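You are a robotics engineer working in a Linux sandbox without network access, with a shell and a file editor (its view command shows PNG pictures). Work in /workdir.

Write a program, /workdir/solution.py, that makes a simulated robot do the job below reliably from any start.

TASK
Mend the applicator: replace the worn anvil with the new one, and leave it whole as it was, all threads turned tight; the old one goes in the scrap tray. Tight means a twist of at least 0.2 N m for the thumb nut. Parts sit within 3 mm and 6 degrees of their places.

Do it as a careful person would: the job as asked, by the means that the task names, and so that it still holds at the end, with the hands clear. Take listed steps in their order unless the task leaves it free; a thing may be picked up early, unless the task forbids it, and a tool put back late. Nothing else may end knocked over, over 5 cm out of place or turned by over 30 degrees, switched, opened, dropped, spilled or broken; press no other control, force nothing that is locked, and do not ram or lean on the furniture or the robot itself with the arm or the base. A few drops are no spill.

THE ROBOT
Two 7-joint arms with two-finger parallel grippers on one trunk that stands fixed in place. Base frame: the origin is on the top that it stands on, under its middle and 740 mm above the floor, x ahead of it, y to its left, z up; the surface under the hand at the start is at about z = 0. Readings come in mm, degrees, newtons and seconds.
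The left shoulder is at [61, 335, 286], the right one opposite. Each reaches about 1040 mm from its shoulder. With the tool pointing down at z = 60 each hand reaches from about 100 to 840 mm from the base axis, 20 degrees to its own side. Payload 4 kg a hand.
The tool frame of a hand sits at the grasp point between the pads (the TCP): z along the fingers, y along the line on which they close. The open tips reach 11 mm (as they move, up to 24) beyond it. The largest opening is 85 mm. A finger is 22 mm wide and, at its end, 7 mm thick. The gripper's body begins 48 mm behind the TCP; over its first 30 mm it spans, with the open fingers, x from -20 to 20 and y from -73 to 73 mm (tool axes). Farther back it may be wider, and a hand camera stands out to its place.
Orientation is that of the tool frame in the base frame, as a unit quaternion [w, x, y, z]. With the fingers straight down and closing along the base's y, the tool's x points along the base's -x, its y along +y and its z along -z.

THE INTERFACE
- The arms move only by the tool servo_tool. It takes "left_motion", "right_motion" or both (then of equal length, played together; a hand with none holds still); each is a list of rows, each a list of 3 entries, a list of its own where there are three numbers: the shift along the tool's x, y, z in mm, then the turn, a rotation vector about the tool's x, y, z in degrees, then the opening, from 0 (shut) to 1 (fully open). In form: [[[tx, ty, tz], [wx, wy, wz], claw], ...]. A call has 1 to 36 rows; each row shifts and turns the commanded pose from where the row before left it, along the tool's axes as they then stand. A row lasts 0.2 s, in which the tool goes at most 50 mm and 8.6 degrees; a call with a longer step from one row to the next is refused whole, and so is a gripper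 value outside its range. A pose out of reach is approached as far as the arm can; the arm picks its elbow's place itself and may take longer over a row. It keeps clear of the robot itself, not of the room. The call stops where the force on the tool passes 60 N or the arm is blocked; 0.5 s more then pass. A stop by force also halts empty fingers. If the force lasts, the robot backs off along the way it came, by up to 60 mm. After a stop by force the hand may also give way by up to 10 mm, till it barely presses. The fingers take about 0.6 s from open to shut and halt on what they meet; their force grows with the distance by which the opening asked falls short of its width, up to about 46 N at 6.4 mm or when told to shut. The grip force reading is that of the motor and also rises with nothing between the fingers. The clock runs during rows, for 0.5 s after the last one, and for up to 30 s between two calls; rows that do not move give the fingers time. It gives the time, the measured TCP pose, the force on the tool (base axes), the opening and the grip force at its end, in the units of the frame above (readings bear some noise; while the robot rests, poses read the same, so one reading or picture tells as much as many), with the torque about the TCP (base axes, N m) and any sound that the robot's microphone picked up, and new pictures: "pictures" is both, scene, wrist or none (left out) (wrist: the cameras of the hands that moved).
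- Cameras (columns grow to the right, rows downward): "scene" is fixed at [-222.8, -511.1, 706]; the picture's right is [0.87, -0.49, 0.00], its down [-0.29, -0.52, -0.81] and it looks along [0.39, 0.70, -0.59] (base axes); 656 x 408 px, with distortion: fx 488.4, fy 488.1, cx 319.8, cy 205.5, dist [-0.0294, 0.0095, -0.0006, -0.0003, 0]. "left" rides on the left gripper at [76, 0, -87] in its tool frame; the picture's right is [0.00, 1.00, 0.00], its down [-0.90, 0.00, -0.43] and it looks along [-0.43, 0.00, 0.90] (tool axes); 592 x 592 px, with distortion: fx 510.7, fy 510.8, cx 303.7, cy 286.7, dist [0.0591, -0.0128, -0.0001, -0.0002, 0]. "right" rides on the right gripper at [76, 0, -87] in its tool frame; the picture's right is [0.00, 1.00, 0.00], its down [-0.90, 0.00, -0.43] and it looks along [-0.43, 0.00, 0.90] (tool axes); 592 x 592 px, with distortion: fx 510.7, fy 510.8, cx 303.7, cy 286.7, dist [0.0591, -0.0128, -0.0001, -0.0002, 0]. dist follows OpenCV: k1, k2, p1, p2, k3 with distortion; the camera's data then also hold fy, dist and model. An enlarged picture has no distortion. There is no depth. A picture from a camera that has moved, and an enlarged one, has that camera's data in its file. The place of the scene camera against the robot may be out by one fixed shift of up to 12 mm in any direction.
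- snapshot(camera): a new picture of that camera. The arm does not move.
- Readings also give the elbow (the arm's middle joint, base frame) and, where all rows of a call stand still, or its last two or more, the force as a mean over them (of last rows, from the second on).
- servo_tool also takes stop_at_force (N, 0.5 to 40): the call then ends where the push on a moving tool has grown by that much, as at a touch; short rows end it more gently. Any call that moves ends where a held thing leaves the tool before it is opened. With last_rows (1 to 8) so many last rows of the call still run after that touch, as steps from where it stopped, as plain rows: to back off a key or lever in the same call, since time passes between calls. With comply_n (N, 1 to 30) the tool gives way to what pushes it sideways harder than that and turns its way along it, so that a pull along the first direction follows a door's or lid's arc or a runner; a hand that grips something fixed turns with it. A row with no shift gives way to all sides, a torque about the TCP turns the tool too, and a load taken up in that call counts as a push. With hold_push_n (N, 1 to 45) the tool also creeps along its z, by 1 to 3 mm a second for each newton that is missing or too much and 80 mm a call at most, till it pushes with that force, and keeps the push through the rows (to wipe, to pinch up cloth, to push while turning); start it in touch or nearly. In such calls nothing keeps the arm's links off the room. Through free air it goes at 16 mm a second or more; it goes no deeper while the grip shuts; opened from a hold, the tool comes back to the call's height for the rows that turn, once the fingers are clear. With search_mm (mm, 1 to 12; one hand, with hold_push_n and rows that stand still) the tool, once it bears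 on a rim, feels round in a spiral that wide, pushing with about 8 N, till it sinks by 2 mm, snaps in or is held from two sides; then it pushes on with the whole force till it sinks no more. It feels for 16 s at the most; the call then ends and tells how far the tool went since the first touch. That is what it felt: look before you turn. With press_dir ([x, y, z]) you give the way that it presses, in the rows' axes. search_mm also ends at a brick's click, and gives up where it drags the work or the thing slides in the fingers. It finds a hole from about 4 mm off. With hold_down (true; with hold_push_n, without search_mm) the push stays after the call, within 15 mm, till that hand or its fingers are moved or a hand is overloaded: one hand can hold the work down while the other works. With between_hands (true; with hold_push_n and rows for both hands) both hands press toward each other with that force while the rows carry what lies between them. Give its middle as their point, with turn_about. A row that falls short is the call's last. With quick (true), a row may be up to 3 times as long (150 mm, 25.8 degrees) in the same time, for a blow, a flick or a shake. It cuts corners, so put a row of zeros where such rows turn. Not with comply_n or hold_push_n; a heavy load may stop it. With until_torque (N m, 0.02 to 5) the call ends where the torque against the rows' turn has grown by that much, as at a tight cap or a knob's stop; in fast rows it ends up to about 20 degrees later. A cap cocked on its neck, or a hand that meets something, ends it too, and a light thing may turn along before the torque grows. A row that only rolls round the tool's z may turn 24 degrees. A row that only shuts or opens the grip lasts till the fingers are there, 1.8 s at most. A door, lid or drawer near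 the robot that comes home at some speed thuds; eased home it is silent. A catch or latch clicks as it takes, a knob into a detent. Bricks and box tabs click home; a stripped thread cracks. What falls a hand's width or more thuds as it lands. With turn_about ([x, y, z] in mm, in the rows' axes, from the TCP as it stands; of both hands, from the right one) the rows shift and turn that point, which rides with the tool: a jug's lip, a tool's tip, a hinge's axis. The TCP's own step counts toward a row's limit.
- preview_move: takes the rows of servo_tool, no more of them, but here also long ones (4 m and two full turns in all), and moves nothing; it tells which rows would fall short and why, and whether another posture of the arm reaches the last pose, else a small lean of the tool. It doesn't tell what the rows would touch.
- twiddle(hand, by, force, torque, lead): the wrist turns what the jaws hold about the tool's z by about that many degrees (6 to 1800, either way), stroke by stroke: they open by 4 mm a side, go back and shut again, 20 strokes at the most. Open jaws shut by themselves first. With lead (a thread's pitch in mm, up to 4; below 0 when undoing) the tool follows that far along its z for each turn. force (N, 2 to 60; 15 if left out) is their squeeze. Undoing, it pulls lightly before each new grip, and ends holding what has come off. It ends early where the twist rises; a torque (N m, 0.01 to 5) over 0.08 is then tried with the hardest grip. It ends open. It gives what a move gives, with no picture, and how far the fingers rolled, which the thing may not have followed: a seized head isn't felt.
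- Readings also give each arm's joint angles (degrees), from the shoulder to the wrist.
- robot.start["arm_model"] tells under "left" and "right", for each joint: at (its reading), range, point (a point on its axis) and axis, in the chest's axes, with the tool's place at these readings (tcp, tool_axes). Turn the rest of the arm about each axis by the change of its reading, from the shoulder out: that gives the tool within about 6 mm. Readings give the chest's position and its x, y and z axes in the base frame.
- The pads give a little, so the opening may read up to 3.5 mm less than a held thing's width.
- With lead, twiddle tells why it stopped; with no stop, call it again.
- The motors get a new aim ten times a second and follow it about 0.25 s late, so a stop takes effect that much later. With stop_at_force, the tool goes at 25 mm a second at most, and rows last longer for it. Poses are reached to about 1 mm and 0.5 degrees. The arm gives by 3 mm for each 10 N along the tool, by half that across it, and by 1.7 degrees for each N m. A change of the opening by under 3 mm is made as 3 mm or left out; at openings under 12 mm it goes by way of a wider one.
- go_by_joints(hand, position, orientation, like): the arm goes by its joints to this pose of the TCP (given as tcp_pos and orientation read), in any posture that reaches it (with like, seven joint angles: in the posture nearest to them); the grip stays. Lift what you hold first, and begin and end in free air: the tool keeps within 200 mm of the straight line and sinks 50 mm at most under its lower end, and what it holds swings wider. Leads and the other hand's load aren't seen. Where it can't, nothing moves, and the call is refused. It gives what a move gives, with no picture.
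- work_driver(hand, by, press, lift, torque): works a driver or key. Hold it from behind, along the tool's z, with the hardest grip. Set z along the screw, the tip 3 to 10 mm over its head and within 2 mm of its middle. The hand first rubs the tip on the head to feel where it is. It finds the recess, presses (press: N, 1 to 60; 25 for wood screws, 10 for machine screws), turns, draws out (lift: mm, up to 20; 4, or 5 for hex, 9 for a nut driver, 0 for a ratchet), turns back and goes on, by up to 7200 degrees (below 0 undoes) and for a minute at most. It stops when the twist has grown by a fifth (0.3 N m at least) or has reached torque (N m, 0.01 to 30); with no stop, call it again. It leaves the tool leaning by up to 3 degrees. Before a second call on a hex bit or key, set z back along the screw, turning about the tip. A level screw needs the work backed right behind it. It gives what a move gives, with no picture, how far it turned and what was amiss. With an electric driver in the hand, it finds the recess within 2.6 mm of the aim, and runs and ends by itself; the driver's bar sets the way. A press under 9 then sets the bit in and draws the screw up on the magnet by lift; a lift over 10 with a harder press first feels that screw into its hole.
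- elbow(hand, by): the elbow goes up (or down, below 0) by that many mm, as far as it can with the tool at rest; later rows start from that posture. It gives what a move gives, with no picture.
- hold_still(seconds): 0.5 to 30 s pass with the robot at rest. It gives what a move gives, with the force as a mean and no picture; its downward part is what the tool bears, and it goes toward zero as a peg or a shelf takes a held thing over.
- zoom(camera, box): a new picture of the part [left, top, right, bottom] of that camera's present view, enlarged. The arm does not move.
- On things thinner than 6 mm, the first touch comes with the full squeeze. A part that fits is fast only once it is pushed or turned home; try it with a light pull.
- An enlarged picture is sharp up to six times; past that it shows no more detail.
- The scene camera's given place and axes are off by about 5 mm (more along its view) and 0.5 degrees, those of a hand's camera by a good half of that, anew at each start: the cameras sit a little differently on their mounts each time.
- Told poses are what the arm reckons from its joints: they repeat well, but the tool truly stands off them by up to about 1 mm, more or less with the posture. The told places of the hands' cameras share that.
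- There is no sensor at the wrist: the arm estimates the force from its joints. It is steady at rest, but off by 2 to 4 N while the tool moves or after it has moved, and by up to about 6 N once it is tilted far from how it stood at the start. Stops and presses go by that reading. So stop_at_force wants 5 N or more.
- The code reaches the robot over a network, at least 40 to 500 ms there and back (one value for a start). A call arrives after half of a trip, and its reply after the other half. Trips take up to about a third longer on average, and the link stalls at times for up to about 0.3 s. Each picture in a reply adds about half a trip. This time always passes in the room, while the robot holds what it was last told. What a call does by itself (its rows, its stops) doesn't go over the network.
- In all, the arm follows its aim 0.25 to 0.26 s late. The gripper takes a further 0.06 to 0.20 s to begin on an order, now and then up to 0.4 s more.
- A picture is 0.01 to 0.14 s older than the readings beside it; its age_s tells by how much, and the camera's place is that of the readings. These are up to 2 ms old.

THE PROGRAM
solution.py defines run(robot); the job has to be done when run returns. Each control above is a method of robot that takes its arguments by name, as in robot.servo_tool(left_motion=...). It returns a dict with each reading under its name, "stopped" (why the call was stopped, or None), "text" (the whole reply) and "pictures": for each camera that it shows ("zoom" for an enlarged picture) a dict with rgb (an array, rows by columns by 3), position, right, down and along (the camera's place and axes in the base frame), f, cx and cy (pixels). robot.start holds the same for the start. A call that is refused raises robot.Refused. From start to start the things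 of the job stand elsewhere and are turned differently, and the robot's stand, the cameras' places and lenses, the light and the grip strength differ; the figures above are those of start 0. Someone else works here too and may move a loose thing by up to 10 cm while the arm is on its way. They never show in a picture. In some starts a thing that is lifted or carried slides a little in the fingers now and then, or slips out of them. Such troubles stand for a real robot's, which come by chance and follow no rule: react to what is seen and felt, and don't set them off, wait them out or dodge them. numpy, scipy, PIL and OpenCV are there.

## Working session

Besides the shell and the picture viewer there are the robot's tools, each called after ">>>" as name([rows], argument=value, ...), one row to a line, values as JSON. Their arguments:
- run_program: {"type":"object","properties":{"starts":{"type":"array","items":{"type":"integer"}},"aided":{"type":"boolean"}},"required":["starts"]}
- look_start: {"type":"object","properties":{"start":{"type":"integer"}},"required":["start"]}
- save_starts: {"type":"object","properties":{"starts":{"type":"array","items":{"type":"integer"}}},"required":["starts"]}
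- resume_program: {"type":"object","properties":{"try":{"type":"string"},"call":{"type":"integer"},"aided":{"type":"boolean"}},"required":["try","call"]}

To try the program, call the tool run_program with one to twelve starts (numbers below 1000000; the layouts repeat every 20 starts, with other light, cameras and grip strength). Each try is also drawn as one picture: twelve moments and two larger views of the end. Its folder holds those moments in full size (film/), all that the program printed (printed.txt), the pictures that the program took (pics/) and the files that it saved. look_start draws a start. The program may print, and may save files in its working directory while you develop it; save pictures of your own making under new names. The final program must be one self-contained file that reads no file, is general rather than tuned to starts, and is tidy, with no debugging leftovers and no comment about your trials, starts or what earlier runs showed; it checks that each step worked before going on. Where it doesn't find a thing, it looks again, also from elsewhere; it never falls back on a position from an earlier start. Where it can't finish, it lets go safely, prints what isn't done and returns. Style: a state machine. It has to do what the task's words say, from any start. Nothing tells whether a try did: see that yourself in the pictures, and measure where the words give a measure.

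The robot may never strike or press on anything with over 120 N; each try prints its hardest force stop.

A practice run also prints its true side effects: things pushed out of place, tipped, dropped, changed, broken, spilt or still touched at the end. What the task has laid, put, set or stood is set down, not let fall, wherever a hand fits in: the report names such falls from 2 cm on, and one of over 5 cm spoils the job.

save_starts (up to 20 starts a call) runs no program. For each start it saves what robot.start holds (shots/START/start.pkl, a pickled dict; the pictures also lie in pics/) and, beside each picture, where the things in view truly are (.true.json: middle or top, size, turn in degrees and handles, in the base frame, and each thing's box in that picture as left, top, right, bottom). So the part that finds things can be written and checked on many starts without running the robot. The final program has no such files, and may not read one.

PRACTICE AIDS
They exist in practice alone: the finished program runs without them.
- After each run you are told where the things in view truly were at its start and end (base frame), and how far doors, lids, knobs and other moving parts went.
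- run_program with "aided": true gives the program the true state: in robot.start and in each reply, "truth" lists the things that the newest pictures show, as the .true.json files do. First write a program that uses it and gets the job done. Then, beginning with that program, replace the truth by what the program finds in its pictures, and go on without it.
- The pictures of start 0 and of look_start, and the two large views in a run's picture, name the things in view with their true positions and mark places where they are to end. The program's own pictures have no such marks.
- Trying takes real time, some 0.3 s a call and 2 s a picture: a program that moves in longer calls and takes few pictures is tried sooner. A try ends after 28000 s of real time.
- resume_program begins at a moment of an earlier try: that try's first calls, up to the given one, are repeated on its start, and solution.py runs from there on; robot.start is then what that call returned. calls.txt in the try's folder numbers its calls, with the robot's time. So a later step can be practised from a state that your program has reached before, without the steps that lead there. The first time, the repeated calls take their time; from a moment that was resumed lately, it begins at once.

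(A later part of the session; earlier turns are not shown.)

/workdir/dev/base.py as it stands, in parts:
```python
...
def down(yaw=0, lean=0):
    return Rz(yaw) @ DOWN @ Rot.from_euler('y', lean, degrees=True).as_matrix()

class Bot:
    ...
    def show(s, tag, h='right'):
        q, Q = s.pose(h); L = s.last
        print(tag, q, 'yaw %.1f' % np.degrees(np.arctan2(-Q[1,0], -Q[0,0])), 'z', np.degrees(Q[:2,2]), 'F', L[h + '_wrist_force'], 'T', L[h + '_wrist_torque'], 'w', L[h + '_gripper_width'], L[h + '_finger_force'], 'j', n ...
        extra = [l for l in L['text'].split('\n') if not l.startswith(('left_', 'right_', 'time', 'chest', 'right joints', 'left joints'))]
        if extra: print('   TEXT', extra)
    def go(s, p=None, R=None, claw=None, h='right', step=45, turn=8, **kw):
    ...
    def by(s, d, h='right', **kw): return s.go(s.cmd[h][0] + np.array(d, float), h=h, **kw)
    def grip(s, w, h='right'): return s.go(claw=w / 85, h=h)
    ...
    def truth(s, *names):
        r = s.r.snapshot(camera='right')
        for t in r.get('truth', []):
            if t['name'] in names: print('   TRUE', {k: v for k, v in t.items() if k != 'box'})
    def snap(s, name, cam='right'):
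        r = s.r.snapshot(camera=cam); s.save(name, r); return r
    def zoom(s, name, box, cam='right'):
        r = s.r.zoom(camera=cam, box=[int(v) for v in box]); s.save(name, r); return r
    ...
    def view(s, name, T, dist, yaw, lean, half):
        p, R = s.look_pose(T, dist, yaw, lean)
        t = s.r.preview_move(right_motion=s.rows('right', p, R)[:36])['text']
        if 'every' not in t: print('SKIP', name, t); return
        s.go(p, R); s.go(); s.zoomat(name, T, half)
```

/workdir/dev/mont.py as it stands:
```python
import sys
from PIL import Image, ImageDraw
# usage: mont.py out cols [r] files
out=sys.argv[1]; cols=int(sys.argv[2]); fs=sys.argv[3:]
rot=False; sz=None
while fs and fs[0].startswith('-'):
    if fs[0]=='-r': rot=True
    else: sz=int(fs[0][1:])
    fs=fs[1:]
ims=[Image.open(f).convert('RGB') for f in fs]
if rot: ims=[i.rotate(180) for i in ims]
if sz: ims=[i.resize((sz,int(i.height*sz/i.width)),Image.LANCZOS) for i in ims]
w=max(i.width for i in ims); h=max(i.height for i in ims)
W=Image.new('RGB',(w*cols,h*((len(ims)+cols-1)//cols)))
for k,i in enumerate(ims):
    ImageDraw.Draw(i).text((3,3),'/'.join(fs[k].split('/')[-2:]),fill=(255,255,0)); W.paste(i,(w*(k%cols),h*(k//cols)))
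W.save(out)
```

```bash
cd /workdir; ls -la --time-style=full-iso runs/005_start0 runs/004_start0 | cut -c25-120; ls -la --time-style=full-iso solution.py; R=runs/005_start0; python3 dev/mont.py pics/a.png 3 -r -440 $R/nut_t2_zoom.png $R/nut_t3_zoom.png $R/nut_up_zoom.png; cat $R/calls.txt | tail -12
```

```text
    4096 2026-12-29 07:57:49.027618337 +0000 .
    4096 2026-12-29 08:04:45.807599620 +0000 ..
     813 1970-01-01 00:00:00.000000000 +0000 calls.txt
    4096 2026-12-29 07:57:49.019618337 +0000 film
 1243044 1970-01-01 00:00:00.000000000 +0000 film.png
 1056438 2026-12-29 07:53:56.647628773 +0000 nut_pre.pkl
  334281 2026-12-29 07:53:56.659628772 +0000 nut_pre_zoom.png
 1056554 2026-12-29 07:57:25.959513277 +0000 nut_t1.pkl
  334842 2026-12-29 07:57:25.967619373 +0000 nut_t1_zoom.png
    4096 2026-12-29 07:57:25.944658739 +0000 pics
    5383 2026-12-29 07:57:24.859619422 +0000 printed.txt
 1056617 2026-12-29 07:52:38.975860240 +0000 ram_grip.pkl
  359998 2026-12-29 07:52:38.987632261 +0000 ram_grip_zoom.png
 1056434 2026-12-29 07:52:33.207577458 +0000 ram_pre.pkl
  371579 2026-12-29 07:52:33.223632520 +0000 ram_pre_zoom.png
 1056441 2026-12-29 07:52:56.367670466 +0000 ram_up.pkl
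  379428 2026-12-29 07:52:56.375631480 +0000 ram_up_zoom.png
 1056354 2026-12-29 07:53:27.483461939 +0000 ramv0.pkl
  302174 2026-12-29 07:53:27.491630082 +0000 ramv0_zoom.png
 1056626 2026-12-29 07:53:32.954271590 +0000 ramv1.pkl
  311743 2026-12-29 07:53:32.971629836 +0000 ramv1_zoom.png
 1056621 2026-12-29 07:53:38.426448103 +0000 ramv2.pkl
  310343 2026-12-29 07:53:38.435629591 +0000 ramv2_zoom.png
 1056359 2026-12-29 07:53:44.356325254 +0000 ramv3.pkl
  317864 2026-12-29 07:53:44.371629324 +0000 ramv3_zoom.png
    5540 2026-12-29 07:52:24.332483601 +0000 solution.py



    4096 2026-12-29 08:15:58.243569422 +0000 .
    4096 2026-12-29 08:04:45.807599620 +0000 ..
     945 1970-01-01 00:00:00.000000000 +0000 calls.txt
    4096 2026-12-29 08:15:58.235569422 +0000 film
 1403045 1970-01-01 00:00:00.000000000 +0000 film.png
 1056556 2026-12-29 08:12:49.662543592 +0000 nut_t2.pkl
  368606 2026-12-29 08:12:49.679577890 +0000 nut_t2_zoom.png
 1056490 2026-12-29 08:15:42.117832039 +0000 nut_t3.pkl
  364362 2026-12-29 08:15:42.127570145 +0000 nut_t3_zoom.png
 1056574 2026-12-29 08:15:47.736803672 +0000 nut_up.pkl
  369354 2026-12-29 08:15:47.747569893 +0000 nut_up_zoom.png
    4096 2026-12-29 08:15:47.719171567 +0000 pics
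    1653 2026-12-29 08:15:46.611569944 +0000 printed.txt
    4959 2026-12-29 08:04:45.815089138 +0000 solution.py
-rw-r--r-- 1 agent agent 4959 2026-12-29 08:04:17.984375570 +0000 solution.py
38 46.0 s servo_tool
39 46.2 s zoom
40 116.8 s twiddle
41 189.4 s twiddle
42 189.6 s snapshot
43 189.9 s zoom
44 257.5 s twiddle
45 257.7 s snapshot
46 258.0 s zoom
47 259.5 s servo_tool
48 259.7 s snapshot
49 260.0 s zoom
```

View /workdir/pics/a.png

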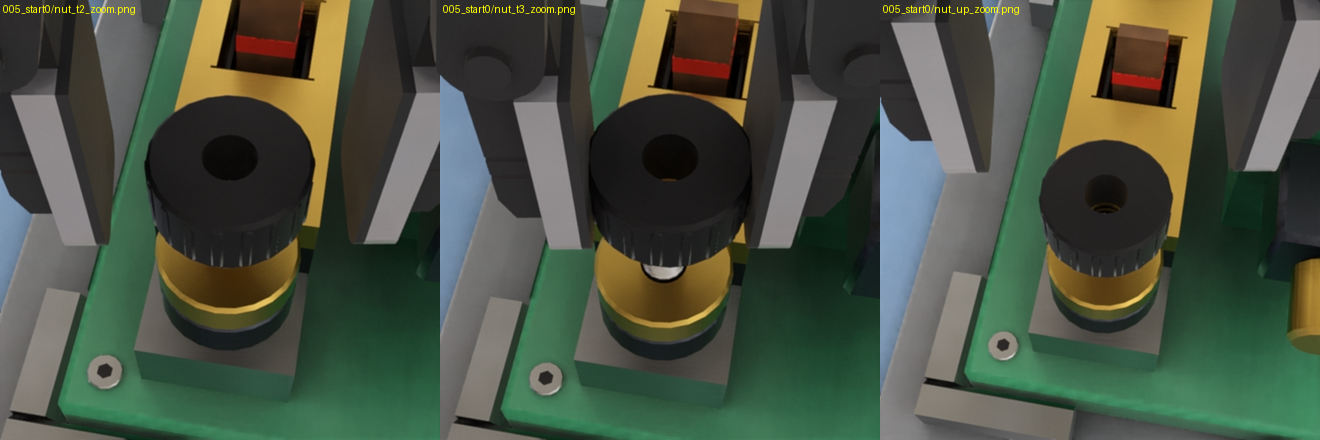

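```bash
cd /workdir && cat dev/base.py > solution.py; cat >> solution.py <<'EOF'
def Rax(ax, a): return Rot.from_euler(ax, a, degrees=True).as_matrix()
def turn_to(b, yaw):
    y0 = b.yaw
    n = int(np.ceil(abs(yaw - y0) / 24))
    if n:
        b.last = b.r.servo_tool(right_motion=[[[0, 0, 0], [0, 0, -(yaw - y0) / n], b.claw['right']]] * n)
    b.yaw = yaw; b.cmd['right'] = (b.cmd['right'][0], down(yaw)); b.show('turn')
def run(robot):
    b = Bot(robot); t0 = time.time()
    b.go([190, 130, 330], down(-90)); b.yaw = -90
    tr = b.snap('first')['truth']
    F = np.array([t['centre'] for t in tr if t['name'] == 'applicator frame'][0]) * [1, 1, 0]
    b.go(F + [17, 0, 250], claw=40/85)
    b.go(F + [17, 0, 142])
    b.grip(0); b.zoom('ram_grip', [50, 50, 550, 550])
    b.by([0, 0, 70], step=20); b.truth('applicator ram')
    b.zoom('ram_up', [50, 50, 550, 550])
    b.by([0, 0, 30])
    Rl = Rax('y', -32) @ down(-90)
    b.go([330, -300, 200], Rl, step=40)
    b.go([330, -300, 88], step=30)
    b.by([0, 0, -15], stop_at_force=6, step=3)
    b.truth('applicator ram')
    b.grip(45); b.by(-50 * Rl[:, 2]); b.truth('applicator ram')
    for k, (dy, park) in enumerate([(-54, [330, -220]), (54, [280, -220])]):
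        N = F + [-22, dy, 0]
        b.go(b.cmd['right'][0] * [1, 1, 0] + [0, 0, 190], down(-110)); b.yaw = -110
        b.go(N + [0, 0, 190], claw=34/85)
        b.go(N + [0, 0, 91])
        for sgn in (1, -1):
            print(robot.preview_move(right_motion=[[[0, 0, 0], [0, 0, 10 * sgn], 0.4]] * 20)['text'])
        lo, hi = (-240, 0) if k == 0 else (-240, -100)
        turn_to(b, lo)
        n = int(np.ceil((hi - lo) / 24)); a = (hi - lo) / n; done = 0
        while done < 6.0 * 360:
            c = 22 / 85; o = 33 / 85
            rows = [[[0, 0, 0], [0, 0, 0], c]] + [[[0, 0, 0], [0, 0, -a], c]] * n + [[[0, 0, 0], [0, 0, 0], o]] + [[[0, 0, -1.25 * (hi - lo) / 360], [0, 0, 0], o]] + [[[0, 0, 0], [0, 0, a], o]] * n
            b.last = robot.servo_tool(right_motion=rows); b.show('stroke'); done += hi - lo
            b.cmd['right'] = (b.cmd['right'][0] + [0, 0, 1.25 * (hi - lo) / 360], b.cmd['right'][1])
            if done < 500: b.truth('thumb nut')
        b.truth('thumb nut')
        turn_to(b, -130)
        b.grip(0); b.by([0, 0, 15], stop_at_force=12, step=5)
        b.zoom(f'nut_up{k}', [150, 150, 450, 450]); b.truth('thumb nut')
        b.go(N + [0, 0, 180]); b.go(park + [150], down(-90), step=40); b.go(park + [38]); b.by([0, 0, -10], stop_at_force=6, step=3)
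        b.grip(40); b.by([0, 0, 100]); b.truth('thumb nut')
        print('real', time.time() - t0)
    b.go([250, 0, 250])
    for i, (yaw, lean) in enumerate([(-90, 20), (-130, 0), (20, 0), (60, -35)]):
        b.view(f'guidev{i}', F + [-15, 0, 55], 260, yaw, lean, 85)
    for name, tn, z, park in (('guide', 'terminal guide', 50, [420, -330]), ('keeper', 'anvil keeper', 40, [470, -330])):
        G = F + [-22, -38, 0]
        b.go(b.cmd['right'][0] * [1, 1, 0] + [0, 0, 220], down(-90))
        b.go(G + [0, 0, 160], claw=40/85)
        b.go(G + [0, 0, z + 34]); b.by([0, 0, -9.5], stop_at_force=8, step=5)
        b.zoom(name + '_pre', [0, 0, 591, 591])
        b.grip(0); b.zoom(name + '_grip', [0, 0, 591, 591])
        b.by([0, 0, 35], step=8); b.truth(tn); b.zoom(name + '_up', [0, 0, 591, 591])
        b.by([0, 0, 70]); b.go(park + [150], step=40); b.go(park + [32]); b.by([0, 0, -15], stop_at_force=6, step=3); b.truth(tn)
        b.grip(45); b.by([0, 0, 100]); b.truth(tn)
        b.go([250, 0, 250])
        for i, (yaw, lean) in enumerate([(-90, 20), (-130, 0), (20, 0), (60, -35)]):
            b.view(f'after{name}{i}', F + [-15, 0, 50], 250, yaw, lean, 85)
    b.go(F + [-22, 0, 180], down(-180), claw=30/85)
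    b.go(F + [-22, 0, 70]); b.zoom('anvil_pre', [100, 100, 500, 500]); b.grip(0); b.by([0, 0, 30], step=8); b.zoom('anvil_up', [100, 100, 500, 500]); b.truth('worn anvil')
    b.by([0, 0, 80]); b.go([380, -170, 150], down(-90)); b.go([380, -170, 48]); b.by([0, 0, -15], stop_at_force=6, step=3); b.grip(40); b.by([0, 0, 100]); b.truth('worn anvil')
    for i, (yaw, lean) in enumerate([(-90, 0), (-150, -20), (-30, -20)]):
        b.view(f'anvilv{i}', [380, -170, 20], 200, yaw, lean, 35)
    b.go([380, -200, 250], down(-90))
    for i, (yaw, lean) in enumerate([(-90, 10), (-150, -10), (-30, -10)]):
        b.view(f'platesv{i}', [445, -292, 5], 250, yaw, lean, 80)
    b.view('nutsv', [305, -220, 10], 200, -90, -20, 45)
    b.go([250, 0, 250], down(-90))
    for i, (yaw, lean) in enumerate([(-90, 20), (-130, 0), (-180, 10), (-70, 0), (20, 0), (60, -35)]):
        b.view(f'empty{i}', F + [-5, 0, 55], 250, yaw, lean, 85)
    print('real', time.time() - t0)
EOF
```

```text
(no output)
```

>>> run_program(starts=[0,7], aided=true)

```text
start 0: the program ran to its end; ended at 258 s after 207 calls; force stops 1, the hardest at 60 N; side effects: none; picture: runs/006_start0/film.png
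truly, at the start (base frame, mm): anvil keeper middle [168.0, 200.0, 45.0], turned -90.0 degrees; terminal guide middle [168.0, 200.0, 54.0], turned -90.0 degrees; applicator ram middle [197.0, 200.0, 92.0], turned -90.0 degrees; thumb nut middle [168.0, 254.0, 68.0], turned -90.0 degrees; thumb nut middle [168.0, 146.0, 68.0], turned -90.0 degrees; worn anvil middle [168.0, 200.0, 50.0], turned -90.0 degrees; scrap tray top [170.0, -120.0, 6.0], turned -90.0 degrees; leaflet middle [485.0, 89.0, 133.0], turned -81.0 degrees; applicator frame middle [190.0, 200.0, 53.0], turned -90.0 degrees; scrap tray middle [170.0, -120.0, 20.0], turned -90.0 degrees
truly, at the end (base frame, mm): anvil keeper middle [168.0, 154.0, 53.0], turned -89.0 degrees; terminal guide middle [168.0, 155.0, 62.0], turned -89.0 degrees; thumb nut middle [167.0, 210.0, 71.0], turned -88.0 degrees; thumb nut middle [168.0, 103.0, 83.0], turned -130.0 degrees; worn anvil middle [168.0, 154.0, 58.0], turned -89.0 degrees; scrap tray top [170.0, -120.0, 6.0], turned -90.0 degrees; applicator frame middle [189.0, 155.0, 61.0], turned -89.0 degrees; scrap tray middle [170.0, -120.0, 20.0], turned -90.0 degrees; leaflet middle [485.0, 89.0, 133.0], turned -81.0 degrees
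 the shoulder); short by 21.0 mm and 6.0 degrees; another posture of the arm reaches the last pose)
go [205.5 224.4 193.6] [206.2 225.  193.5] yaw -130.2 z [ 0.05 -0.1 ] F [0.1, -0.3, 0.5] T [0.01, 0.14, 0.13] w 40.0 0.0 j [ 81  41  12  68 172 -72 160] stop None t 242.1
   TEXT ['hardest press of base, trunk or arm so far: 65 N', 'stops so far: 10, the hardest at 60 N']
go [205.5 224.4 193.6] [206.3 224.9 193.4] yaw -130.2 z [ 0.2  -0.16] F [0.1, -0.2, 0.5] T [0.01, 0.15, 0.12] w 40.0 0.1 j [ 81  41  12  68 172 -72 160] stop None t 243.8
   TEXT ['hardest press of base, trunk or arm so far: 65 N', 'stops so far: 10, the hardest at 60 N']
go [192.3 200.  197. ] [193.7 201.1 197. ] yaw 179.5 z [10.16 -0.15] F [-0.3, 0.1, 0.2] T [-0.06, 0.15, 0.15] w 40.0 0.1 j [106  41  45  78 160 -68 117] stop None t 246.3
   TEXT ['hardest press of base, trunk or arm so far: 65 N', 'stops so far: 10, the hardest at 60 N']
go [192.3 200.  197. ] [193.6 201.1 196.6] yaw 179.8 z [10.16 -0.36] F [0.3, 0.9, 0.0] T [-0.16, 0.25, 0.17] w 40.0 0.0 j [106  41  45  78 160 -68 117] stop None t 247.2
   TEXT ['hardest press of base, trunk or arm so far: 65 N', 'stops so far: 10, the hardest at 60 N']
SKIP empty3 right hand would fall short: row 10, 11, 12, 13, 14 (row 10: joint 5, 7 at its end (1 is at the shoulder); short by 2.0 mm and 8.0 degrees; another posture of the arm reaches the last pose)
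go [155.1 189.1 193.5] [155.6 189.5 192.9] yaw 19.7 z [0.11 0.02] F [1.6, -1.2, -1.0] T [0.22, 0.34, 0.0] w 40.0 0.1 j [110  45  59  80 142 -76 -30] stop None t 252.8
   TEXT ['hardest press of base, trunk or arm so far: 65 N', 'stops so far: 10, the hardest at 60 N']
go [155.1 189.1 193.5] [155.7 189.8 193.1] yaw 19.9 z [0.11 0.02] F [1.8, -0.6, -0.7] T [0.16, 0.36, -0.01] w 40.0 0.0 j [110  45  59  80 142 -76 -30] stop None t 253.7
   TEXT ['hardest press of base, trunk or arm so far: 65 N', 'stops so far: 10, the hardest at 60 N']
go [132.2 108.6 150.2] [132.4 109.2 149.8] yaw 60.1 z [16.8  28.23] F [-0.9, 0.1, -1.8] T [0.13, 0.03, 0.26] w 40.0 0.0 j [127  23  43 134 136   3  14] stop None t 256.4
   TEXT ['hardest press of base, trunk or arm so far: 65 N', 'stops so far: 10, the hardest at 60 N']
go [132.2 108.6 150.2] [132.7 109.4 149.4] yaw 60.1 z [16.86 28.14] F [-0.9, 0.2, -1.1] T [0.07, 0.07, 0.26] w 40.0 0.0 j [126  23  43 134 136   3  14] stop None t 257.2
   TEXT ['hardest press of base, trunk or arm so far: 65 N', 'stops so far: 10, the hardest at 60 N']
real 593.5346765518188

start 7: the program ran to its end; ended at 302 s after 216 calls; force stops 2, the hardest at 72 N; side effects: ap frame was pushed out of place; picture: runs/006_start7/film.png
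truly, at the start (base frame, mm): new anvil middle [114.0, -35.0, 22.0], turned -109.0 degrees; anvil keeper middle [68.0, 150.0, 45.0], turned -90.0 degrees; terminal guide middle [68.0, 150.0, 54.0], turned -90.0 degrees; applicator ram middle [97.0, 150.0, 92.0], turned -90.0 degrees; thumb nut middle [68.0, 204.0, 68.0], turned -90.0 degrees; thumb nut middle [68.0, 96.0, 68.0], turned -90.0 degrees; worn anvil middle [68.0, 150.0, 50.0], turned -90.0 degrees; scrap tray top [70.0, -170.0, 6.0], turned -90.0 degrees; leaflet middle [332.0, 264.0, 133.0], turned -76.0 degrees; applicator frame middle [90.0, 150.0, 53.0], turned -90.0 degrees
truly, at the end (base frame, mm): new anvil middle [114.0, -35.0, 22.0], turned -109.0 degrees; anvil keeper middle [84.0, 96.0, 55.0], turned -81.0 degrees; terminal guide middle [84.0, 97.0, 64.0], turned -81.0 degrees; applicator ram middle [297.0, -228.0, 32.0], turned -88.0 degrees; thumb nut middle [75.0, 151.0, 72.0], turned -78.0 degrees; thumb nut middle [92.0, 46.0, 91.0], turned 162.0 degrees; worn anvil middle [84.0, 97.0, 60.0], turned -81.0 degrees; scrap tray top [70.0, -170.0, 6.0], turned -90.0 degrees; applicator frame middle [106.0, 100.0, 64.0], turned -81.0 degrees; leaflet middle [332.0, 264.0, 133.0], turned -76.0 degrees; scrap tray middle [70.0, -170.0, 20.0], turned -90.0 degrees
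st press of base, trunk or arm so far: 112 N', 'stops so far: 9, the hardest at 72 N']
go [ 85.  132.5 196.1] [ 87.5 132.9 195.6] yaw -89.9 z [-0.17 19.47] F [0.6, 1.4, -1.9] T [-0.04, -0.12, 0.04] w 40.0 0.1 j [ 36  38 -75 112  57  49 -48] stop None t 293.7
   TEXT ['hardest press of base, trunk or arm so far: 112 N', 'stops so far: 9, the hardest at 72 N']
go [ 85.  132.5 196.1] [ 86.  132.2 195.6] yaw -89.9 z [-0.17 19.47] F [0.8, 2.0, -1.7] T [-0.1, -0.05, 0.06] w 40.0 0.0 j [ 36  37 -75 112  57  49 -48] stop None t 295.3
   TEXT ['hardest press of base, trunk or arm so far: 112 N', 'stops so far: 9, the hardest at 72 N']
go [105.5 174.4 193.6] [107.  173.9 193. ] yaw -130.2 z [ 0.2  -0.16] F [-0.8, 0.0, -1.2] T [0.15, -0.14, 0.08] w 40.0 0.1 j [ 54  46 -60  83  40  75 -66] stop None t 297.5
   TEXT ['hardest press of base, trunk or arm so far: 112 N', 'stops so far: 9, the hardest at 72 N']
go [105.5 174.4 193.6] [106.9 173.8 193. ] yaw -130.1 z [ 0.41 -0.06] F [-0.7, -0.1, -1.2] T [0.13, -0.14, 0.07] w 40.0 0.1 j [ 53  46 -60  83  40  74 -66] stop None t 298.3
   TEXT ['hardest press of base, trunk or arm so far: 112 N', 'stops so far: 9, the hardest at 72 N']
go [ 92.3 150.  197. ] [ 93.5 150.3 196.9] yaw 179.7 z [10.05 -0.03] F [0.2, 1.4, -1.0] T [-0.12, -0.21, -0.09] w 40.0 0.0 j [  65   37  -45   88   37   71 -120] stop None t 300.7
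   TEXT ['hardest press of base, trunk or arm so far: 112 N', 'stops so far: 9, the hardest at 72 N']
go [ 92.3 150.  197. ] [ 93.5 150.4 196.5] yaw 179.8 z [ 9.93 -0.13] F [0.3, 1.5, -1.1] T [-0.15, -0.19, -0.1] w 40.0 0.0 j [  65   37  -45   88   37   71 -120] stop None t 301.6
   TEXT ['hardest press of base, trunk or arm so far: 112 N', 'stops so far: 9, the hardest at 72 N']
SKIP empty3 right hand would fall short: row 11, 12, 13, 14 (row 11: the arm would meet the other arm; short by 2.0 mm and 6.0 degrees; no clear posture reaches the last pose from here; it does with the tool turned by [6.0, 14.0, 0.0] degrees about the base axes)
SKIP empty4 right hand would fall short: row 15, 16, 17, 18, 19, 20, 21 (row 15: the arm would meet the robot's body; short by 1.0 mm and 3.0 degrees; another posture of the arm reaches the last pose)
SKIP empty5 right hand would fall short: row 14, 15, 16 (row 14: the arm would meet the robot's body; short by 3.0 mm and 3.0 degrees; no clear posture reaches the last pose from here; it does with the tool turned by [-5.0, 13.0, 6.0] degrees about the base axes)
real 731.1982419490814
```

```bash
cd /workdir; ls runs; for R in runs/006* runs/007*; do ls -la --time-style=full-iso $R/first.pkl $R/printed.txt; grep real $R/printed.txt; done
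```

```text
002_start0
003_start0
004_start0
005_start0
006_start0
006_start7
-rw-r--r-- 1 agent agent 1056596 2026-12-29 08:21:08.984920497 +0000 runs/006_start0/first.pkl
-rw-r--r-- 1 agent agent   51323 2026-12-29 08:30:57.463529039 +0000 runs/006_start0/printed.txt
real 228.81996512413025
real 296.08995389938354
real 593.5346765518188
-rw-r--r-- 1 agent agent 1056719 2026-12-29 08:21:07.086735168 +0000 runs/006_start7/first.pkl
-rw-r--r-- 1 agent agent   53197 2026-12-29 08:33:14.239610414 +0000 runs/006_start7/printed.txt
real 320.45499181747437
real 402.12479043006897
real 731.1982419490814ls: cannot access 'runs/007*/first.pkl': No such file or directory
ls: cannot access 'runs/007*/printed.txt': No such file or directory
grep: runs/007*/printed.txt: No such file or directory
```

```bash
cd /workdir; grep -v "hardest press" runs/006_start0/printed.txt | sed -e "s/'size.*'yaw'/yaw/" | cut -c1-230 | sed -n 1,75p
```

```text
go [190. 130. 330.] [190.2 129.9 330.1] yaw -90.2 z [0.24 0.08] F [-0.1, -0.3, 1.0] T [0.0, 0.17, 0.16] w 85.2 0.1 j [84 23 15 74 -6 84 21] stop None t 3.0
go [207. 200. 250.] [207.3 200.1 249. ] yaw -90.0 z [-0.16 -0.32] F [-0.1, -0.8, -0.4] T [0.15, -0.1, 0.14] w 40.0 0.1 j [82 36 15 68 -9 78 22] stop None t 4.8
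go [207. 200. 142.] [207.8 199.5 141.4] yaw -90.0 z [ 0.08 -0.08] F [0.6, -0.5, 0.7] T [0.03, 0.36, 0.09] w 40.0 0.0 j [ 82  41  13  79 -10  62  23] stop None t 6.0
go [207. 200. 142.] [206.3 199.8 142.5] yaw -89.8 z [-0.16 -0.  ] F [-1.7, -0.7, -0.2] T [0.0, 0.42, 0.12] w 18.0 45.6 j [ 82  41  13  79 -10  62  23] stop None t 7.3
go [207. 200. 212.] [207.4 200.  212.2] yaw -90.0 z [0.16 0.  ] F [-0.3, 0.2, -5.5] T [-0.08, 0.04, 0.17] w 18.0 45.8 j [82 37 14 72 -9 72 22] stop None t 9.1
   TRUE {'name': 'applicator ram', 'centre': [198.0, 200.0, 161.0], yaw: -90.0, 'tilt': 0, 'foot_top_z': [115.0, 208.0]}
go [207. 200. 242.] [207.6 199.9 242.1] yaw -90.0 z [0.16 0.  ] F [0.6, -0.7, -4.3] T [0.17, 0.23, 0.2] w 18.0 45.9 j [82 36 14 69 -8 76 22] stop None t 10.7
go [ 330. -300.  200.] [ 301.6 -187.3  210.3] yaw -89.6 z [23.76 -0.21] F [0.1, -0.8, -4.3] T [0.21, 0.22, 0.06] w 18.0 45.8 j [ -37   26 -110  138   58   60  -18] stop stopped in row 12 (right hand): the arm was blocked (upper ar
go [ 330. -300.   88.] [ 303.4 -198.2  196.2] yaw -88.6 z [23.92 -0.3 ] F [-0.4, -1.6, -4.8] T [0.15, 0.07, -0.01] w 18.0 45.9 j [ -36   26 -107  140   61   58  -19] stop stopped in row 2 (right hand): the arm was blocked (upper a
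go [ 303.4 -198.2  181.2] [ 303.2 -198.   180.6] yaw -88.8 z [23.76 -0.2 ] F [-0.2, -0.8, -4.7] T [0.04, 0.2, -0.1] w 18.0 45.7 j [ -32   25 -101  142   64   54  -22] stop None t 19.4
   TRUE {'name': 'applicator ram', 'centre': [318.0, -198.0, 127.0], yaw: -90.0, 'tilt': 24, 'foot_top_z': [70.0, 184.0]}
go [ 303.4 -198.2  181.2] [ 303.3 -198.   180.6] yaw -88.8 z [23.76 -0.2 ] F [0.3, -1.5, -0.8] T [0.23, -0.04, 0.05] w 45.2 0.1 j [ -32   25 -101  142   64   54  -22] stop None t 20.9
go [ 276.9 -198.2  223.6] [ 290.2 -197.5  199.4] yaw -88.1 z [24.2  -0.04] F [0.0, -1.1, 0.6] T [-0.15, 0.1, 0.3] w 45.2 0.1 j [ -38   25 -112  141   59   58  -20] stop stopped in row 2 (right hand): the arm was blocked (upper arm
   TRUE {'name': 'applicator ram', 'centre': [269.0, -196.0, 35.0], yaw: -82.0, 'tilt': 80, 'foot_top_z': [-9.0, 80.0]}
go [ 290.2 -197.5  190. ] [ 293.  -185.9  202. ] yaw -91.7 z [21.67 -1.79] F [0.0, -1.8, -1.0] T [0.29, 0.11, 0.09] w 45.2 0.1 j [ -33   24 -105  137   55   59  -18] stop stopped in row 3 (right hand): the arm was blocked (upper a
go [168. 146. 190.] [167.7 145.7 190. ] yaw -91.6 z [21.69 -1.78] F [0.3, -0.4, 0.1] T [-0.01, 0.18, 0.22] w 34.4 0.1 j [ 58  45 -58  89  57  84 -40] stop None t 27.1
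go [168. 146.  91.] [162.4 146.9  95.7] yaw -91.4 z [21.22 -1.42] F [-8.1, -1.2, 7.8] T [0.14, 0.22, 0.18] w 36.8 3.6 j [ 61  53 -54  96  65  74 -49] stop None t 28.4
right hand would fall short: row 18, 19, 20 (row 18: the arm would meet the robot's body; short by 0.0 mm and 5.0 degrees; another posture of the arm reaches the last pose)
every row is in reach
turn [167.1 142.8  92.2] yaw 135.9 z [21.62 -2.02] F [-1.5, -8.2, 3.0] T [-0.02, 0.17, 0.35] w 37.2 11.8 j [ 111   43   31   98    3   45 -130] stop None t 31.7
stroke [169.5 147.3  94. ] yaw -111.4 z [21.89 -1.64] F [0.5, -1.5, 2.3] T [0.07, -0.05, 0.04] w 23.6 0.0 j [ 91  40   0  97  30  50 -44] stop stopped in row 6 (right hand): the held thing left the tool; the commanded pose is now 
   TRUE {'name': 'thumb nut', 'centre': [168.0, 254.0, 68.0], yaw: -90.0, 'tilt': 0, 'foot_top_z': [58.0, 79.0]}
   TRUE {'name': 'thumb nut', 'centre': [168.0, 146.0, 69.0], yaw: -13.0, 'tilt': 0, 'foot_top_z': [58.0, 79.0]}
stroke [164.5 148.5  94.8] yaw -111.4 z [21.32 -1.35] F [-5.5, -0.4, -1.1] T [0.06, 0.45, -0.05] w 33.6 2.5 j [110  42  31  97   2  45 -21] stop None t 44.2
   TRUE {'name': 'thumb nut', 'centre': [168.0, 254.0, 68.0], yaw: -90.0, 'tilt': 0, 'foot_top_z': [58.0, 79.0]}
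   TRUE {'name': 'thumb nut', 'centre': [169.0, 146.0, 69.0], yaw: -34.0, 'tilt': 0, 'foot_top_z': [58.0, 79.0]}
stroke [164.  148.8  95.7] yaw -111.2 z [21.34 -1.55] F [-6.9, -0.4, -0.9] T [-0.05, 0.27, 0.16] w 32.8 3.4 j [110  42  30  97   3  45 -22] stop None t 52.9
stroke [160.6 146.5  95.5] yaw 112.0 z [20.96 -1.85] F [0.1, 0.7, 0.2] T [-0.16, 0.31, 0.01] w 27.2 30.2 j [ 57  58 -63  95  70  82 153] stop stopped in row 11 (right hand): the held thing left the tool; the commanded pose is now 
stroke [160.3 146.3  97.1] yaw 139.9 z [21.4  -1.79] F [0.3, -1.5, 2.6] T [-0.02, 0.14, 0.0] w 26.4 25.5 j [ 54  78 -90  95  88 109 175] stop None t 61.0
stroke [160.3 146.4  97.1] yaw 140.0 z [21.26 -1.86] F [0.4, -1.3, 2.6] T [-0.09, 0.19, 0.0] w 26.4 25.5 j [ 54  78 -90  95  88 109 175] stop None t 62.1
stroke [160.3 146.4  97.1] yaw 140.0 z [21.23 -1.96] F [0.4, -1.2, 2.6] T [-0.14, 0.22, 0.02] w 26.4 25.4 j [ 54  78 -90  95  88 109 176] stop None t 63.1
stroke [160.4 146.4  97.1] yaw 140.0 z [21.09 -2.03] F [0.4, -1.2, 2.7] T [-0.18, 0.25, 0.01] w 26.4 25.8 j [ 53  78 -90  95  88 109 176] stop None t 64.2
stroke [160.4 146.4  97.1] yaw 140.0 z [21.09 -2.03] F [0.4, -1.1, 2.8] T [-0.17, 0.24, 0.0] w 26.4 25.4 j [ 53  78 -90  95  88 109 176] stop None t 65.3
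   TRUE {'name': 'thumb nut', 'centre': [168.0, 254.0, 68.0], yaw: -90.0, 'tilt': 0, 'foot_top_z': [58.0, 79.0]}
   TRUE {'name': 'thumb nut', 'centre': [169.0, 146.0, 70.0], yaw: -116.0, 'tilt': 0, 'foot_top_z': [59.0, 80.0]}
turn [159.7 145.5  97. ] yaw 140.5 z [21.13 -1.83] F [0.4, -0.7, 0.5] T [-0.09, 0.28, -0.03] w 34.0 0.1 j [ 54  84 -98  95  94 117 176] stop None t 67.6
go [162.4 146.9 103.2] [160.1 146.3  97.2] yaw 140.4 z [21.31 -1.66] F [0.4, 1.9, -0.1] T [-0.05, 0.02, 0.03] w 26.0 45.8 j [ 54  84 -98  95  94 117 176] stop None t 68.9
go [160.1 146.3 112.2] [160.2 146.3  97.4] yaw 140.3 z [20.86 -2.02] F [-0.4, 0.5, 0.3] T [-0.3, 0.09, -0.11] w 26.0 45.7 j [ 54  82 -97  95  92 115 176] stop stopped in row 3 (right hand): the force on the tool changed by as much
   TRUE {'name': 'thumb nut', 'centre': [168.0, 253.0, 68.0], yaw: -90.0, 'tilt': 0, 'foot_top_z': [58.0, 79.0]}
   TRUE {'name': 'thumb nut', 'centre': [169.0, 145.0, 70.0], yaw: -116.0, 'tilt': 0, 'foot_top_z': [59.0, 80.0]}
go [168. 146. 180.] [160.3 146.2  97.5] yaw 140.4 z [20.58 -1.8 ] F [0.4, 7.8, -19.9] T [-0.05, 0.22, 0.03] w 26.0 45.6 j [ 54  84 -98  95  93 116 176] stop None t 71.7
go [ 330. -220.  150.] [160.3 146.2  97.5] yaw 140.5 z [20.59 -1.78] F [0.4, 7.8, -19.9] T [-0.03, 0.21, 0.03] w 26.0 45.4 j [ 54  84 -98  95  93 116 176] stop None t 72.6
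go [ 330. -220.   38.] [217.8  21.   87.7] yaw 140.3 z [21.05 -1.02] F [-0.2, -0.3, -0.7] T [0.08, 0.19, 0.24] w 0.0 35.0 j [ 36  69 -87 120  82  97 168] stop stopped in row 4 (right hand): the held thing left the tool; the comman
go [217.8  21.   77.7] [218.   20.9  78.2] yaw 140.2 z [21.17 -1.06] F [0.4, -0.2, -0.2] T [0.12, 0.15, 0.14] w 0.0 34.9 j [ 37  70 -86 120  83  96 167] stop None t 75.4
go [217.8  21.   77.7] [217.9  20.8  78.2] yaw 140.4 z [21.06 -1.  ] F [0.4, -0.1, -0.2] T [0.11, 0.14, 0.14] w 40.0 0.1 j [ 37  70 -86 120  83  96 167] stop None t 76.6
go [217.8  21.  177.7] [217.   20.7 178.4] yaw 140.3 z [21.05 -1.02] F [-0.1, -0.7, 0.0] T [0.24, 0.08, 0.01] w 40.0 0.0 j [ 34  61 -96 114  72 102 175] stop None t 77.9
   TRUE {'name': 'thumb nut', 'centre': [169.0, 253.0, 68.0], yaw: -90.0, 'tilt': 0, 'foot_top_z': [58.0, 79.0]}
   TRUE {'name': 'thumb nut', 'centre': [169.0, 145.0, 70.0], yaw: -126.0, 'tilt': 0, 'foot_top_z': [59.0, 80.0]}
real 228.81996512413025
go [217.8  21.  190. ] [215.6  20.  177.2] yaw 146.7 z [20.38  0.46] F [0.3, -0.4, 0.3] T [-0.03, 0.19, -0.03] w 40.0 0.0 j [  36   73 -109  116   76  117  175] stop None t 79.4
go [168. 254. 190.] [212.2  28.8 177.4] yaw 146.7 z [20.53  0.53] F [-0.5, -0.8, -0.5] T [0.0, 0.0, 0.03] w 34.0 0.0 j [  38   73 -108  114   77  117  176] stop None t 80.8
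go [168. 254.  91.] [209.6  37.2 173.4] yaw 146.7 z [20.5   0.42] F [0.3, -0.9, -0.8] T [0.0, 0.0, 0.18] w 34.0 0.1 j [  38   73 -107  113   78  117  176] stop None t 81.7
every row is in reach
right hand would fall short: row 1, 2, 3, 4, 5, 6, 7, 8, 9, 10, 11, 12, 13, 14, 15, 16, 17, 18, 19 (row 1: joint 6, 7 at its end (1 is at the shoulder); short by 1.0 mm and 10.0 degrees; another posture of the arm reaches the last
turn [209.   37.6 173.7] yaw 19.0 z [20.85  0.78] F [0.3, -0.4, -0.2] T [-0.1, -0.01, 0.22] w 34.0 0.1 j [ 64  22 -26 114  40  52  83] stop None t 84.5
stroke [209.3  36.6 173.8] yaw 146.6 z [20.56  0.64] F [0.2, -1.0, -1.1] T [0.19, 0.12, 0.12] w 22.0 0.1 j [  39   74 -107  113   78  117  176] stop None t 87.7
   TRUE {'name': 'thumb nut', 'centre': [169.0, 253.0, 68.0], yaw: -90.0, 'tilt': 0, 'foot_top_z': [58.0, 79.0]}
   TRUE {'name': 'thumb nut', 'centre': [169.0, 145.0, 70.0], yaw: -126.0, 'tilt': 0, 'foot_top_z': [59.0, 80.0]}
stroke [207.6  36.1 172.9] yaw 146.6 z [20.56  0.64] F [-0.3, -0.6, -0.2] T [0.17, 0.0, 0.08] w 22.0 0.1 j [  39   74 -107  114   78  117  175] stop None t 89.0
   TRUE {'name': 'thumb nut', 'centre': [169.0, 253.0, 68.0], yaw: -90.0, 'tilt': 0, 'foot_top_z': [58.0, 79.0]}
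   TRUE {'name': 'thumb nut', 'centre': [169.0, 145.0, 70.0], yaw: -126.0, 'tilt': 0, 'foot_top_z': [59.0, 80.0]}
stroke [207.1  35.6 172.8] yaw 147.2 z [20.96  0.62] F [-0.4, -0.3, -0.4] T [0.02, 0.13, 0.17] w 22.0 0.0 j [  39   74 -107  114   78  117  175] stop None t 90.4
   TRUE {'name': 'thumb nut', 'centre': [169.0, 253.0, 68.0], yaw: -90.0, 'tilt': 0, 'foot_top_z': [58.0, 79.0]}
   TRUE {'name': 'thumb nut', 'centre': [169.0, 145.0, 70.0], yaw: -126.0, 'tilt': 0, 'foot_top_z': [59.0, 80.0]}
stroke [206.6  34.8 172.6] yaw 147.6 z [20.99  0.82] F [0.1, -0.4, -0.6] T [0.02, 0.2, 0.15] w 22.0 0.1 j [  39   74 -107  114   78  117  176] stop None t 91.8
stroke [205.4  34.3 172.8] yaw 147.6 z [20.99  0.82] F [-0.7, -0.6, 0.0] T [0.03, 0.18, 0.03] w 22.0 0.1 j [  39   73 -107  114   78  117  175] stop None t 92.8
stroke [205.   33.5 171.5] yaw 148.1 z [20.99  0.91] F [-1.1, -0.3, -1.2] T [0.04, 0.05, 0.16] w 22.0 0.0 j [  39   74 -107  115   78  117  175] stop None t 93.9
stroke [203.5  33.2 171.7] yaw 148.7 z [21.39  0.9 ] F [0.2, 0.2, -0.2] T [-0.04, 0.25, 0.2] w 22.0 0.2 j [  40   73 -107  115   78  117  175] stop None t 95.0
stroke [203.5  33.2 171.7] yaw 148.7 z [21.39  0.9 ] F [0.1, 0.2, -0.2] T [-0.04, 0.24, 0.2] w 22.0 0.0 j [  40   73 -107  115   78  117  175] stop None t 96.1
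stroke [202.6  31.6 171. ] yaw 149.1 z [21.42  1.1 ] F [0.9, -0.7, -0.9] T [0.15, 0.29, 0.21] w 22.0 0.1 j [  40   73 -107  115   78  117  175] stop None t 97.2
stroke [201.3  31.5 170.6] yaw 149.6 z [21.34  1.33] F [-0.6, 0.7, -0.8] T [-0.08, 0.14, 0.19] w 22.0 0.0 j [  40   73 -107  115   78  117  176] stop None t 98.2
stroke [200.8  30.7 170.5] yaw 149.6 z [21.34  1.33] F [0.0, -0.6, -1.2] T [0.07, 0.21, 0.27] w 22.0 0.0 j [  40   73 -107  116   78  117  175] stop None t 99.3
stroke [199.6  30.6 169.8] yaw 150.1 z [21.73  1.22] F [-1.0, -0.2, -0.4] T [0.11, 0.07, 0.15] w 22.0 0.1 j [  40   73 -106  116   78  117  175] stop None t 100.4
stroke [199.2  29.6 169.7] yaw 150.6 z [21.75  1.42] F [-0.3, -0.5, -0.7] T [0.15, 0.21, 0.16] w 22.0 0.1 j [  40   73 -106  116   77  117  176] stop None t 101.5
stroke [198.6  28.7 169.7] yaw 150.6 z [21.75  1.42] F [-0.3, -0.2, 0.3] T [0.05, 0.24, 0.15] w 22.0 0.1 j [  40   73 -106  116   77  117  175] stop None t 102.6
```

```bash
cd /workdir; grep -h -o "stopped in row.*" runs/006_start*/printed.txt | sed 's/ t [0-9.]*$//' | cut -c1-330 | sort | uniq -c | sort -rn | head -14; grep -v "hardest press" runs/006_start7/printed.txt | sed -e "s/'size.*'yaw'/yaw/" | cut -c1-210 | sed -n 5,32p
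```

```text
      4 stopped in row 2 (right hand): the force on the tool changed by as much as was asked; the commanded pose now lies on the row's line, as far along as the tool got"]
      4 stopped in row 2 (right hand): the force on the tool changed by as much as was asked; the commanded pose now lies on the row's line, as far along as the tool got
      3 stopped in row 4 (right hand): the held thing left the tool; the commanded pose is now the measured one']
      3 stopped in row 4 (right hand): the held thing left the tool; the commanded pose is now the measured one
      3 stopped in row 3 (right hand): the arm was blocked (upper arm on something outside); the commanded pose is now the measured one']
      3 stopped in row 3 (right hand): the arm was blocked (upper arm on something outside); the commanded pose is now the measured one
      3 stopped in row 2 (right hand): the held thing left the tool; the commanded pose is now the measured one']
      3 stopped in row 2 (right hand): the held thing left the tool; the commanded pose is now the measured one
      3 stopped in row 2 (right hand): the arm was blocked (upper arm on something outside); the commanded pose is now the measured one']
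      3 stopped in row 2 (right hand): the arm was blocked (upper arm on something outside); the commanded pose is now the measured one
      3 stopped in row 12 (right hand): the arm was blocked (upper arm on something outside); the commanded pose is now the measured one']
      3 stopped in row 12 (right hand): the arm was blocked (upper arm on something outside); the commanded pose is now the measured one
      2 stopped in row 5 (right hand): the force on the tool changed by as much as was asked; the commanded pose now lies on the row's line, as far along as the tool got"]
      2 stopped in row 5 (right hand): the force on the tool changed by as much as was asked; the commanded pose now lies on the row's line, as far along as the tool got
go [107. 150. 212.] [107.3 149.3 210.6] yaw -90.0 z [ 0.   -0.16] F [-0.3, 0.7, -5.8] T [-0.02, -0.09, 0.13] w 17.9 43.9 j [90 28  9 88 -5 65 10] stop None t 8.5
   TRUE {'name': 'applicator ram', 'centre': [98.0, 150.0, 160.0], yaw: -90.0, 'tilt': 1, 'foot_top_z': [114.0, 206.0]}
go [107. 150. 242.] [107.2 150.  240.7] yaw -90.0 z [ 0.   -0.16] F [-0.8, 0.6, -4.3] T [-0.03, -0.12, -0.03] w 17.9 43.7 j [90 27  9 84 -4 70  9] stop None t 9.9
go [ 330. -300.  200.] [ 295.7 -220.6  207.1] yaw -88.9 z [25.93 -0.11] F [-1.5, 1.4, -6.3] T [-0.09, -0.5, -0.09] w 17.9 43.9 j [ -39   33 -119  143   62   68  -25] stop stopped in row 12 (right hand): the arm
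go [ 330. -300.   88.] [ 299.5 -228.   197. ] yaw -89.1 z [25.94 -0.15] F [-1.1, 1.2, -6.1] T [-0.12, -0.26, -0.11] w 17.9 43.4 j [ -44   30 -117  145   64   62  -23] stop None t 17.6
go [ 299.5 -228.   182. ] [ 300.1 -226.8  194.8] yaw -89.2 z [25.71 -0.25] F [-0.4, 1.0, -5.5] T [0.02, -0.25, 0.05] w 17.9 43.7 j [ -44   29 -115  145   64   60  -22] stop None t 18.6
   TRUE {'name': 'applicator ram', 'centre': [314.0, -227.0, 145.0], yaw: -89.0, 'tilt': 26, 'foot_top_z': [87.0, 203.0]}
go [ 300.1 -226.8  194.8] [ 300.3 -227.   194.7] yaw -89.2 z [25.71 -0.25] F [-1.5, 1.9, -1.4] T [-0.02, -0.45, 0.01] w 45.1 0.2 j [ -44   29 -115  145   64   60  -22] stop None t 19.9
go [ 273.6 -226.8  237.2] [ 279.1 -225.1  229.4] yaw -88.0 z [26.53 -0.19] F [-1.7, 1.1, -0.5] T [-0.11, -0.38, 0.1] w 45.1 0.1 j [ -49   30 -131  142   55   69  -19] stop stopped in row 2 (right hand): the arm
   TRUE {'name': 'applicator ram', 'centre': [297.0, -228.0, 32.0], yaw: -89.0, 'tilt': 32, 'foot_top_z': [-27.0, 91.0]}
go [ 279.1 -225.1  190. ] [ 281.1 -226.7  211.5] yaw -99.7 z [14.34 -3.06] F [-0.8, 1.3, 0.3] T [-0.14, -0.08, 0.05] w 45.1 0.1 j [ -45   32 -115  135   48   68  -15] stop stopped in row 4 (right hand): the arm
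go [ 68.  96. 190.] [ 68.4  96.1 191.1] yaw -99.8 z [14.25 -3.15] F [-0.1, 1.8, -0.7] T [-0.13, -0.25, -0.11] w 34.4 0.2 j [ 63  39 -58  96  45  78 -54] stop None t 26.1
go [68. 96. 91.] [59.2 98.4 97.8] yaw -99.3 z [13.52 -2.54] F [-14.3, 0.1, 12.2] T [0.01, -0.03, -0.05] w 37.2 6.5 j [ 67  47 -53 102  53  67 -62] stop None t 27.3
right hand would fall short: row 17, 18, 19, 20 (row 17: the arm would meet the robot's body; short by 0.0 mm and 10.0 degrees; another posture of the arm reaches the last pose)
every row is in reach
turn [66.6 94.8 94. ] yaw 129.1 z [14.02 -3.02] F [-4.4, -4.3, 5.6] T [-0.11, -0.26, 0.07] w 35.3 9.3 j [ 114   36   22  105    1   46 -146] stop None t 30.4
stroke [68.3 97.2 94.7] yaw -100.5 z [14.19 -2.84] F [0.6, 1.0, 2.9] T [-0.06, -0.34, 0.0] w 24.1 0.1 j [ 89  36 -14 104  29  51 -42] stop stopped in row 7 (right hand): the held thing left the tool; the comman
   TRUE {'name': 'thumb nut', 'centre': [68.0, 204.0, 68.0], yaw: -90.0, 'tilt': 0, 'foot_top_z': [58.0, 79.0]}
   TRUE {'name': 'thumb nut', 'centre': [69.0, 96.0, 69.0], yaw: 28.0, 'tilt': 0, 'foot_top_z': [58.0, 79.0]}
stroke [66.9 97.1 95. ] yaw -100.0 z [13.71 -2.89] F [-3.6, 0.5, -0.8] T [-0.16, -0.33, -0.19] w 33.3 1.3 j [113  36  22 104   1  46 -16] stop None t 43.0
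   TRUE {'name': 'thumb nut', 'centre': [68.0, 204.0, 68.0], yaw: -90.0, 'tilt': 0, 'foot_top_z': [58.0, 79.0]}
   TRUE {'name': 'thumb nut', 'centre': [69.0, 96.0, 69.0], yaw: 159.0, 'tilt': 0, 'foot_top_z': [59.0, 80.0]}
stroke [67.  97.7 95.7] yaw -100.2 z [14.02 -2.94] F [-2.6, 1.8, -1.8] T [-0.11, -0.26, -0.03] w 33.6 1.3 j [114  36  23 104   1  46 -16] stop None t 52.0
stroke [66.4 97.1 96.4] yaw -100.0 z [14.02 -3.07] F [-3.5, 1.2, -0.2] T [-0.24, -0.06, -0.02] w 33.6 1.8 j [114  36  22 104   1  46 -16] stop None t 60.7
stroke [66.8 97.6 96.6] yaw -100.2 z [13.89 -2.6 ] F [-2.7, 0.0, -0.2] T [0.09, -0.18, 0.13] w 33.6 0.9 j [114  36  22 105   1  46 -16] stop None t 69.1
stroke [66.7 97.7 98. ] yaw -100.4 z [13.86 -2.94] F [-2.0, 1.3, -0.5] T [0.07, -0.22, -0.08] w 33.6 0.2 j [114  36  23 104   1  46 -15] stop None t 77.6
stroke [66.6 97.6 98.9] yaw -100.2 z [14.03 -2.78] F [-1.2, 2.6, -1.0] T [-0.21, -0.39, -0.09] w 33.6 0.1 j [113  36  22 104   2  46 -17] stop None t 86.1
stroke [66.4 97.8 99.5] yaw -100.2 z [14.05 -2.63] F [-1.6, 0.8, -0.9] T [0.02, -0.4, 0.0] w 33.3 0.0 j [113  35  22 104   2  46 -17] stop None t 94.8
```

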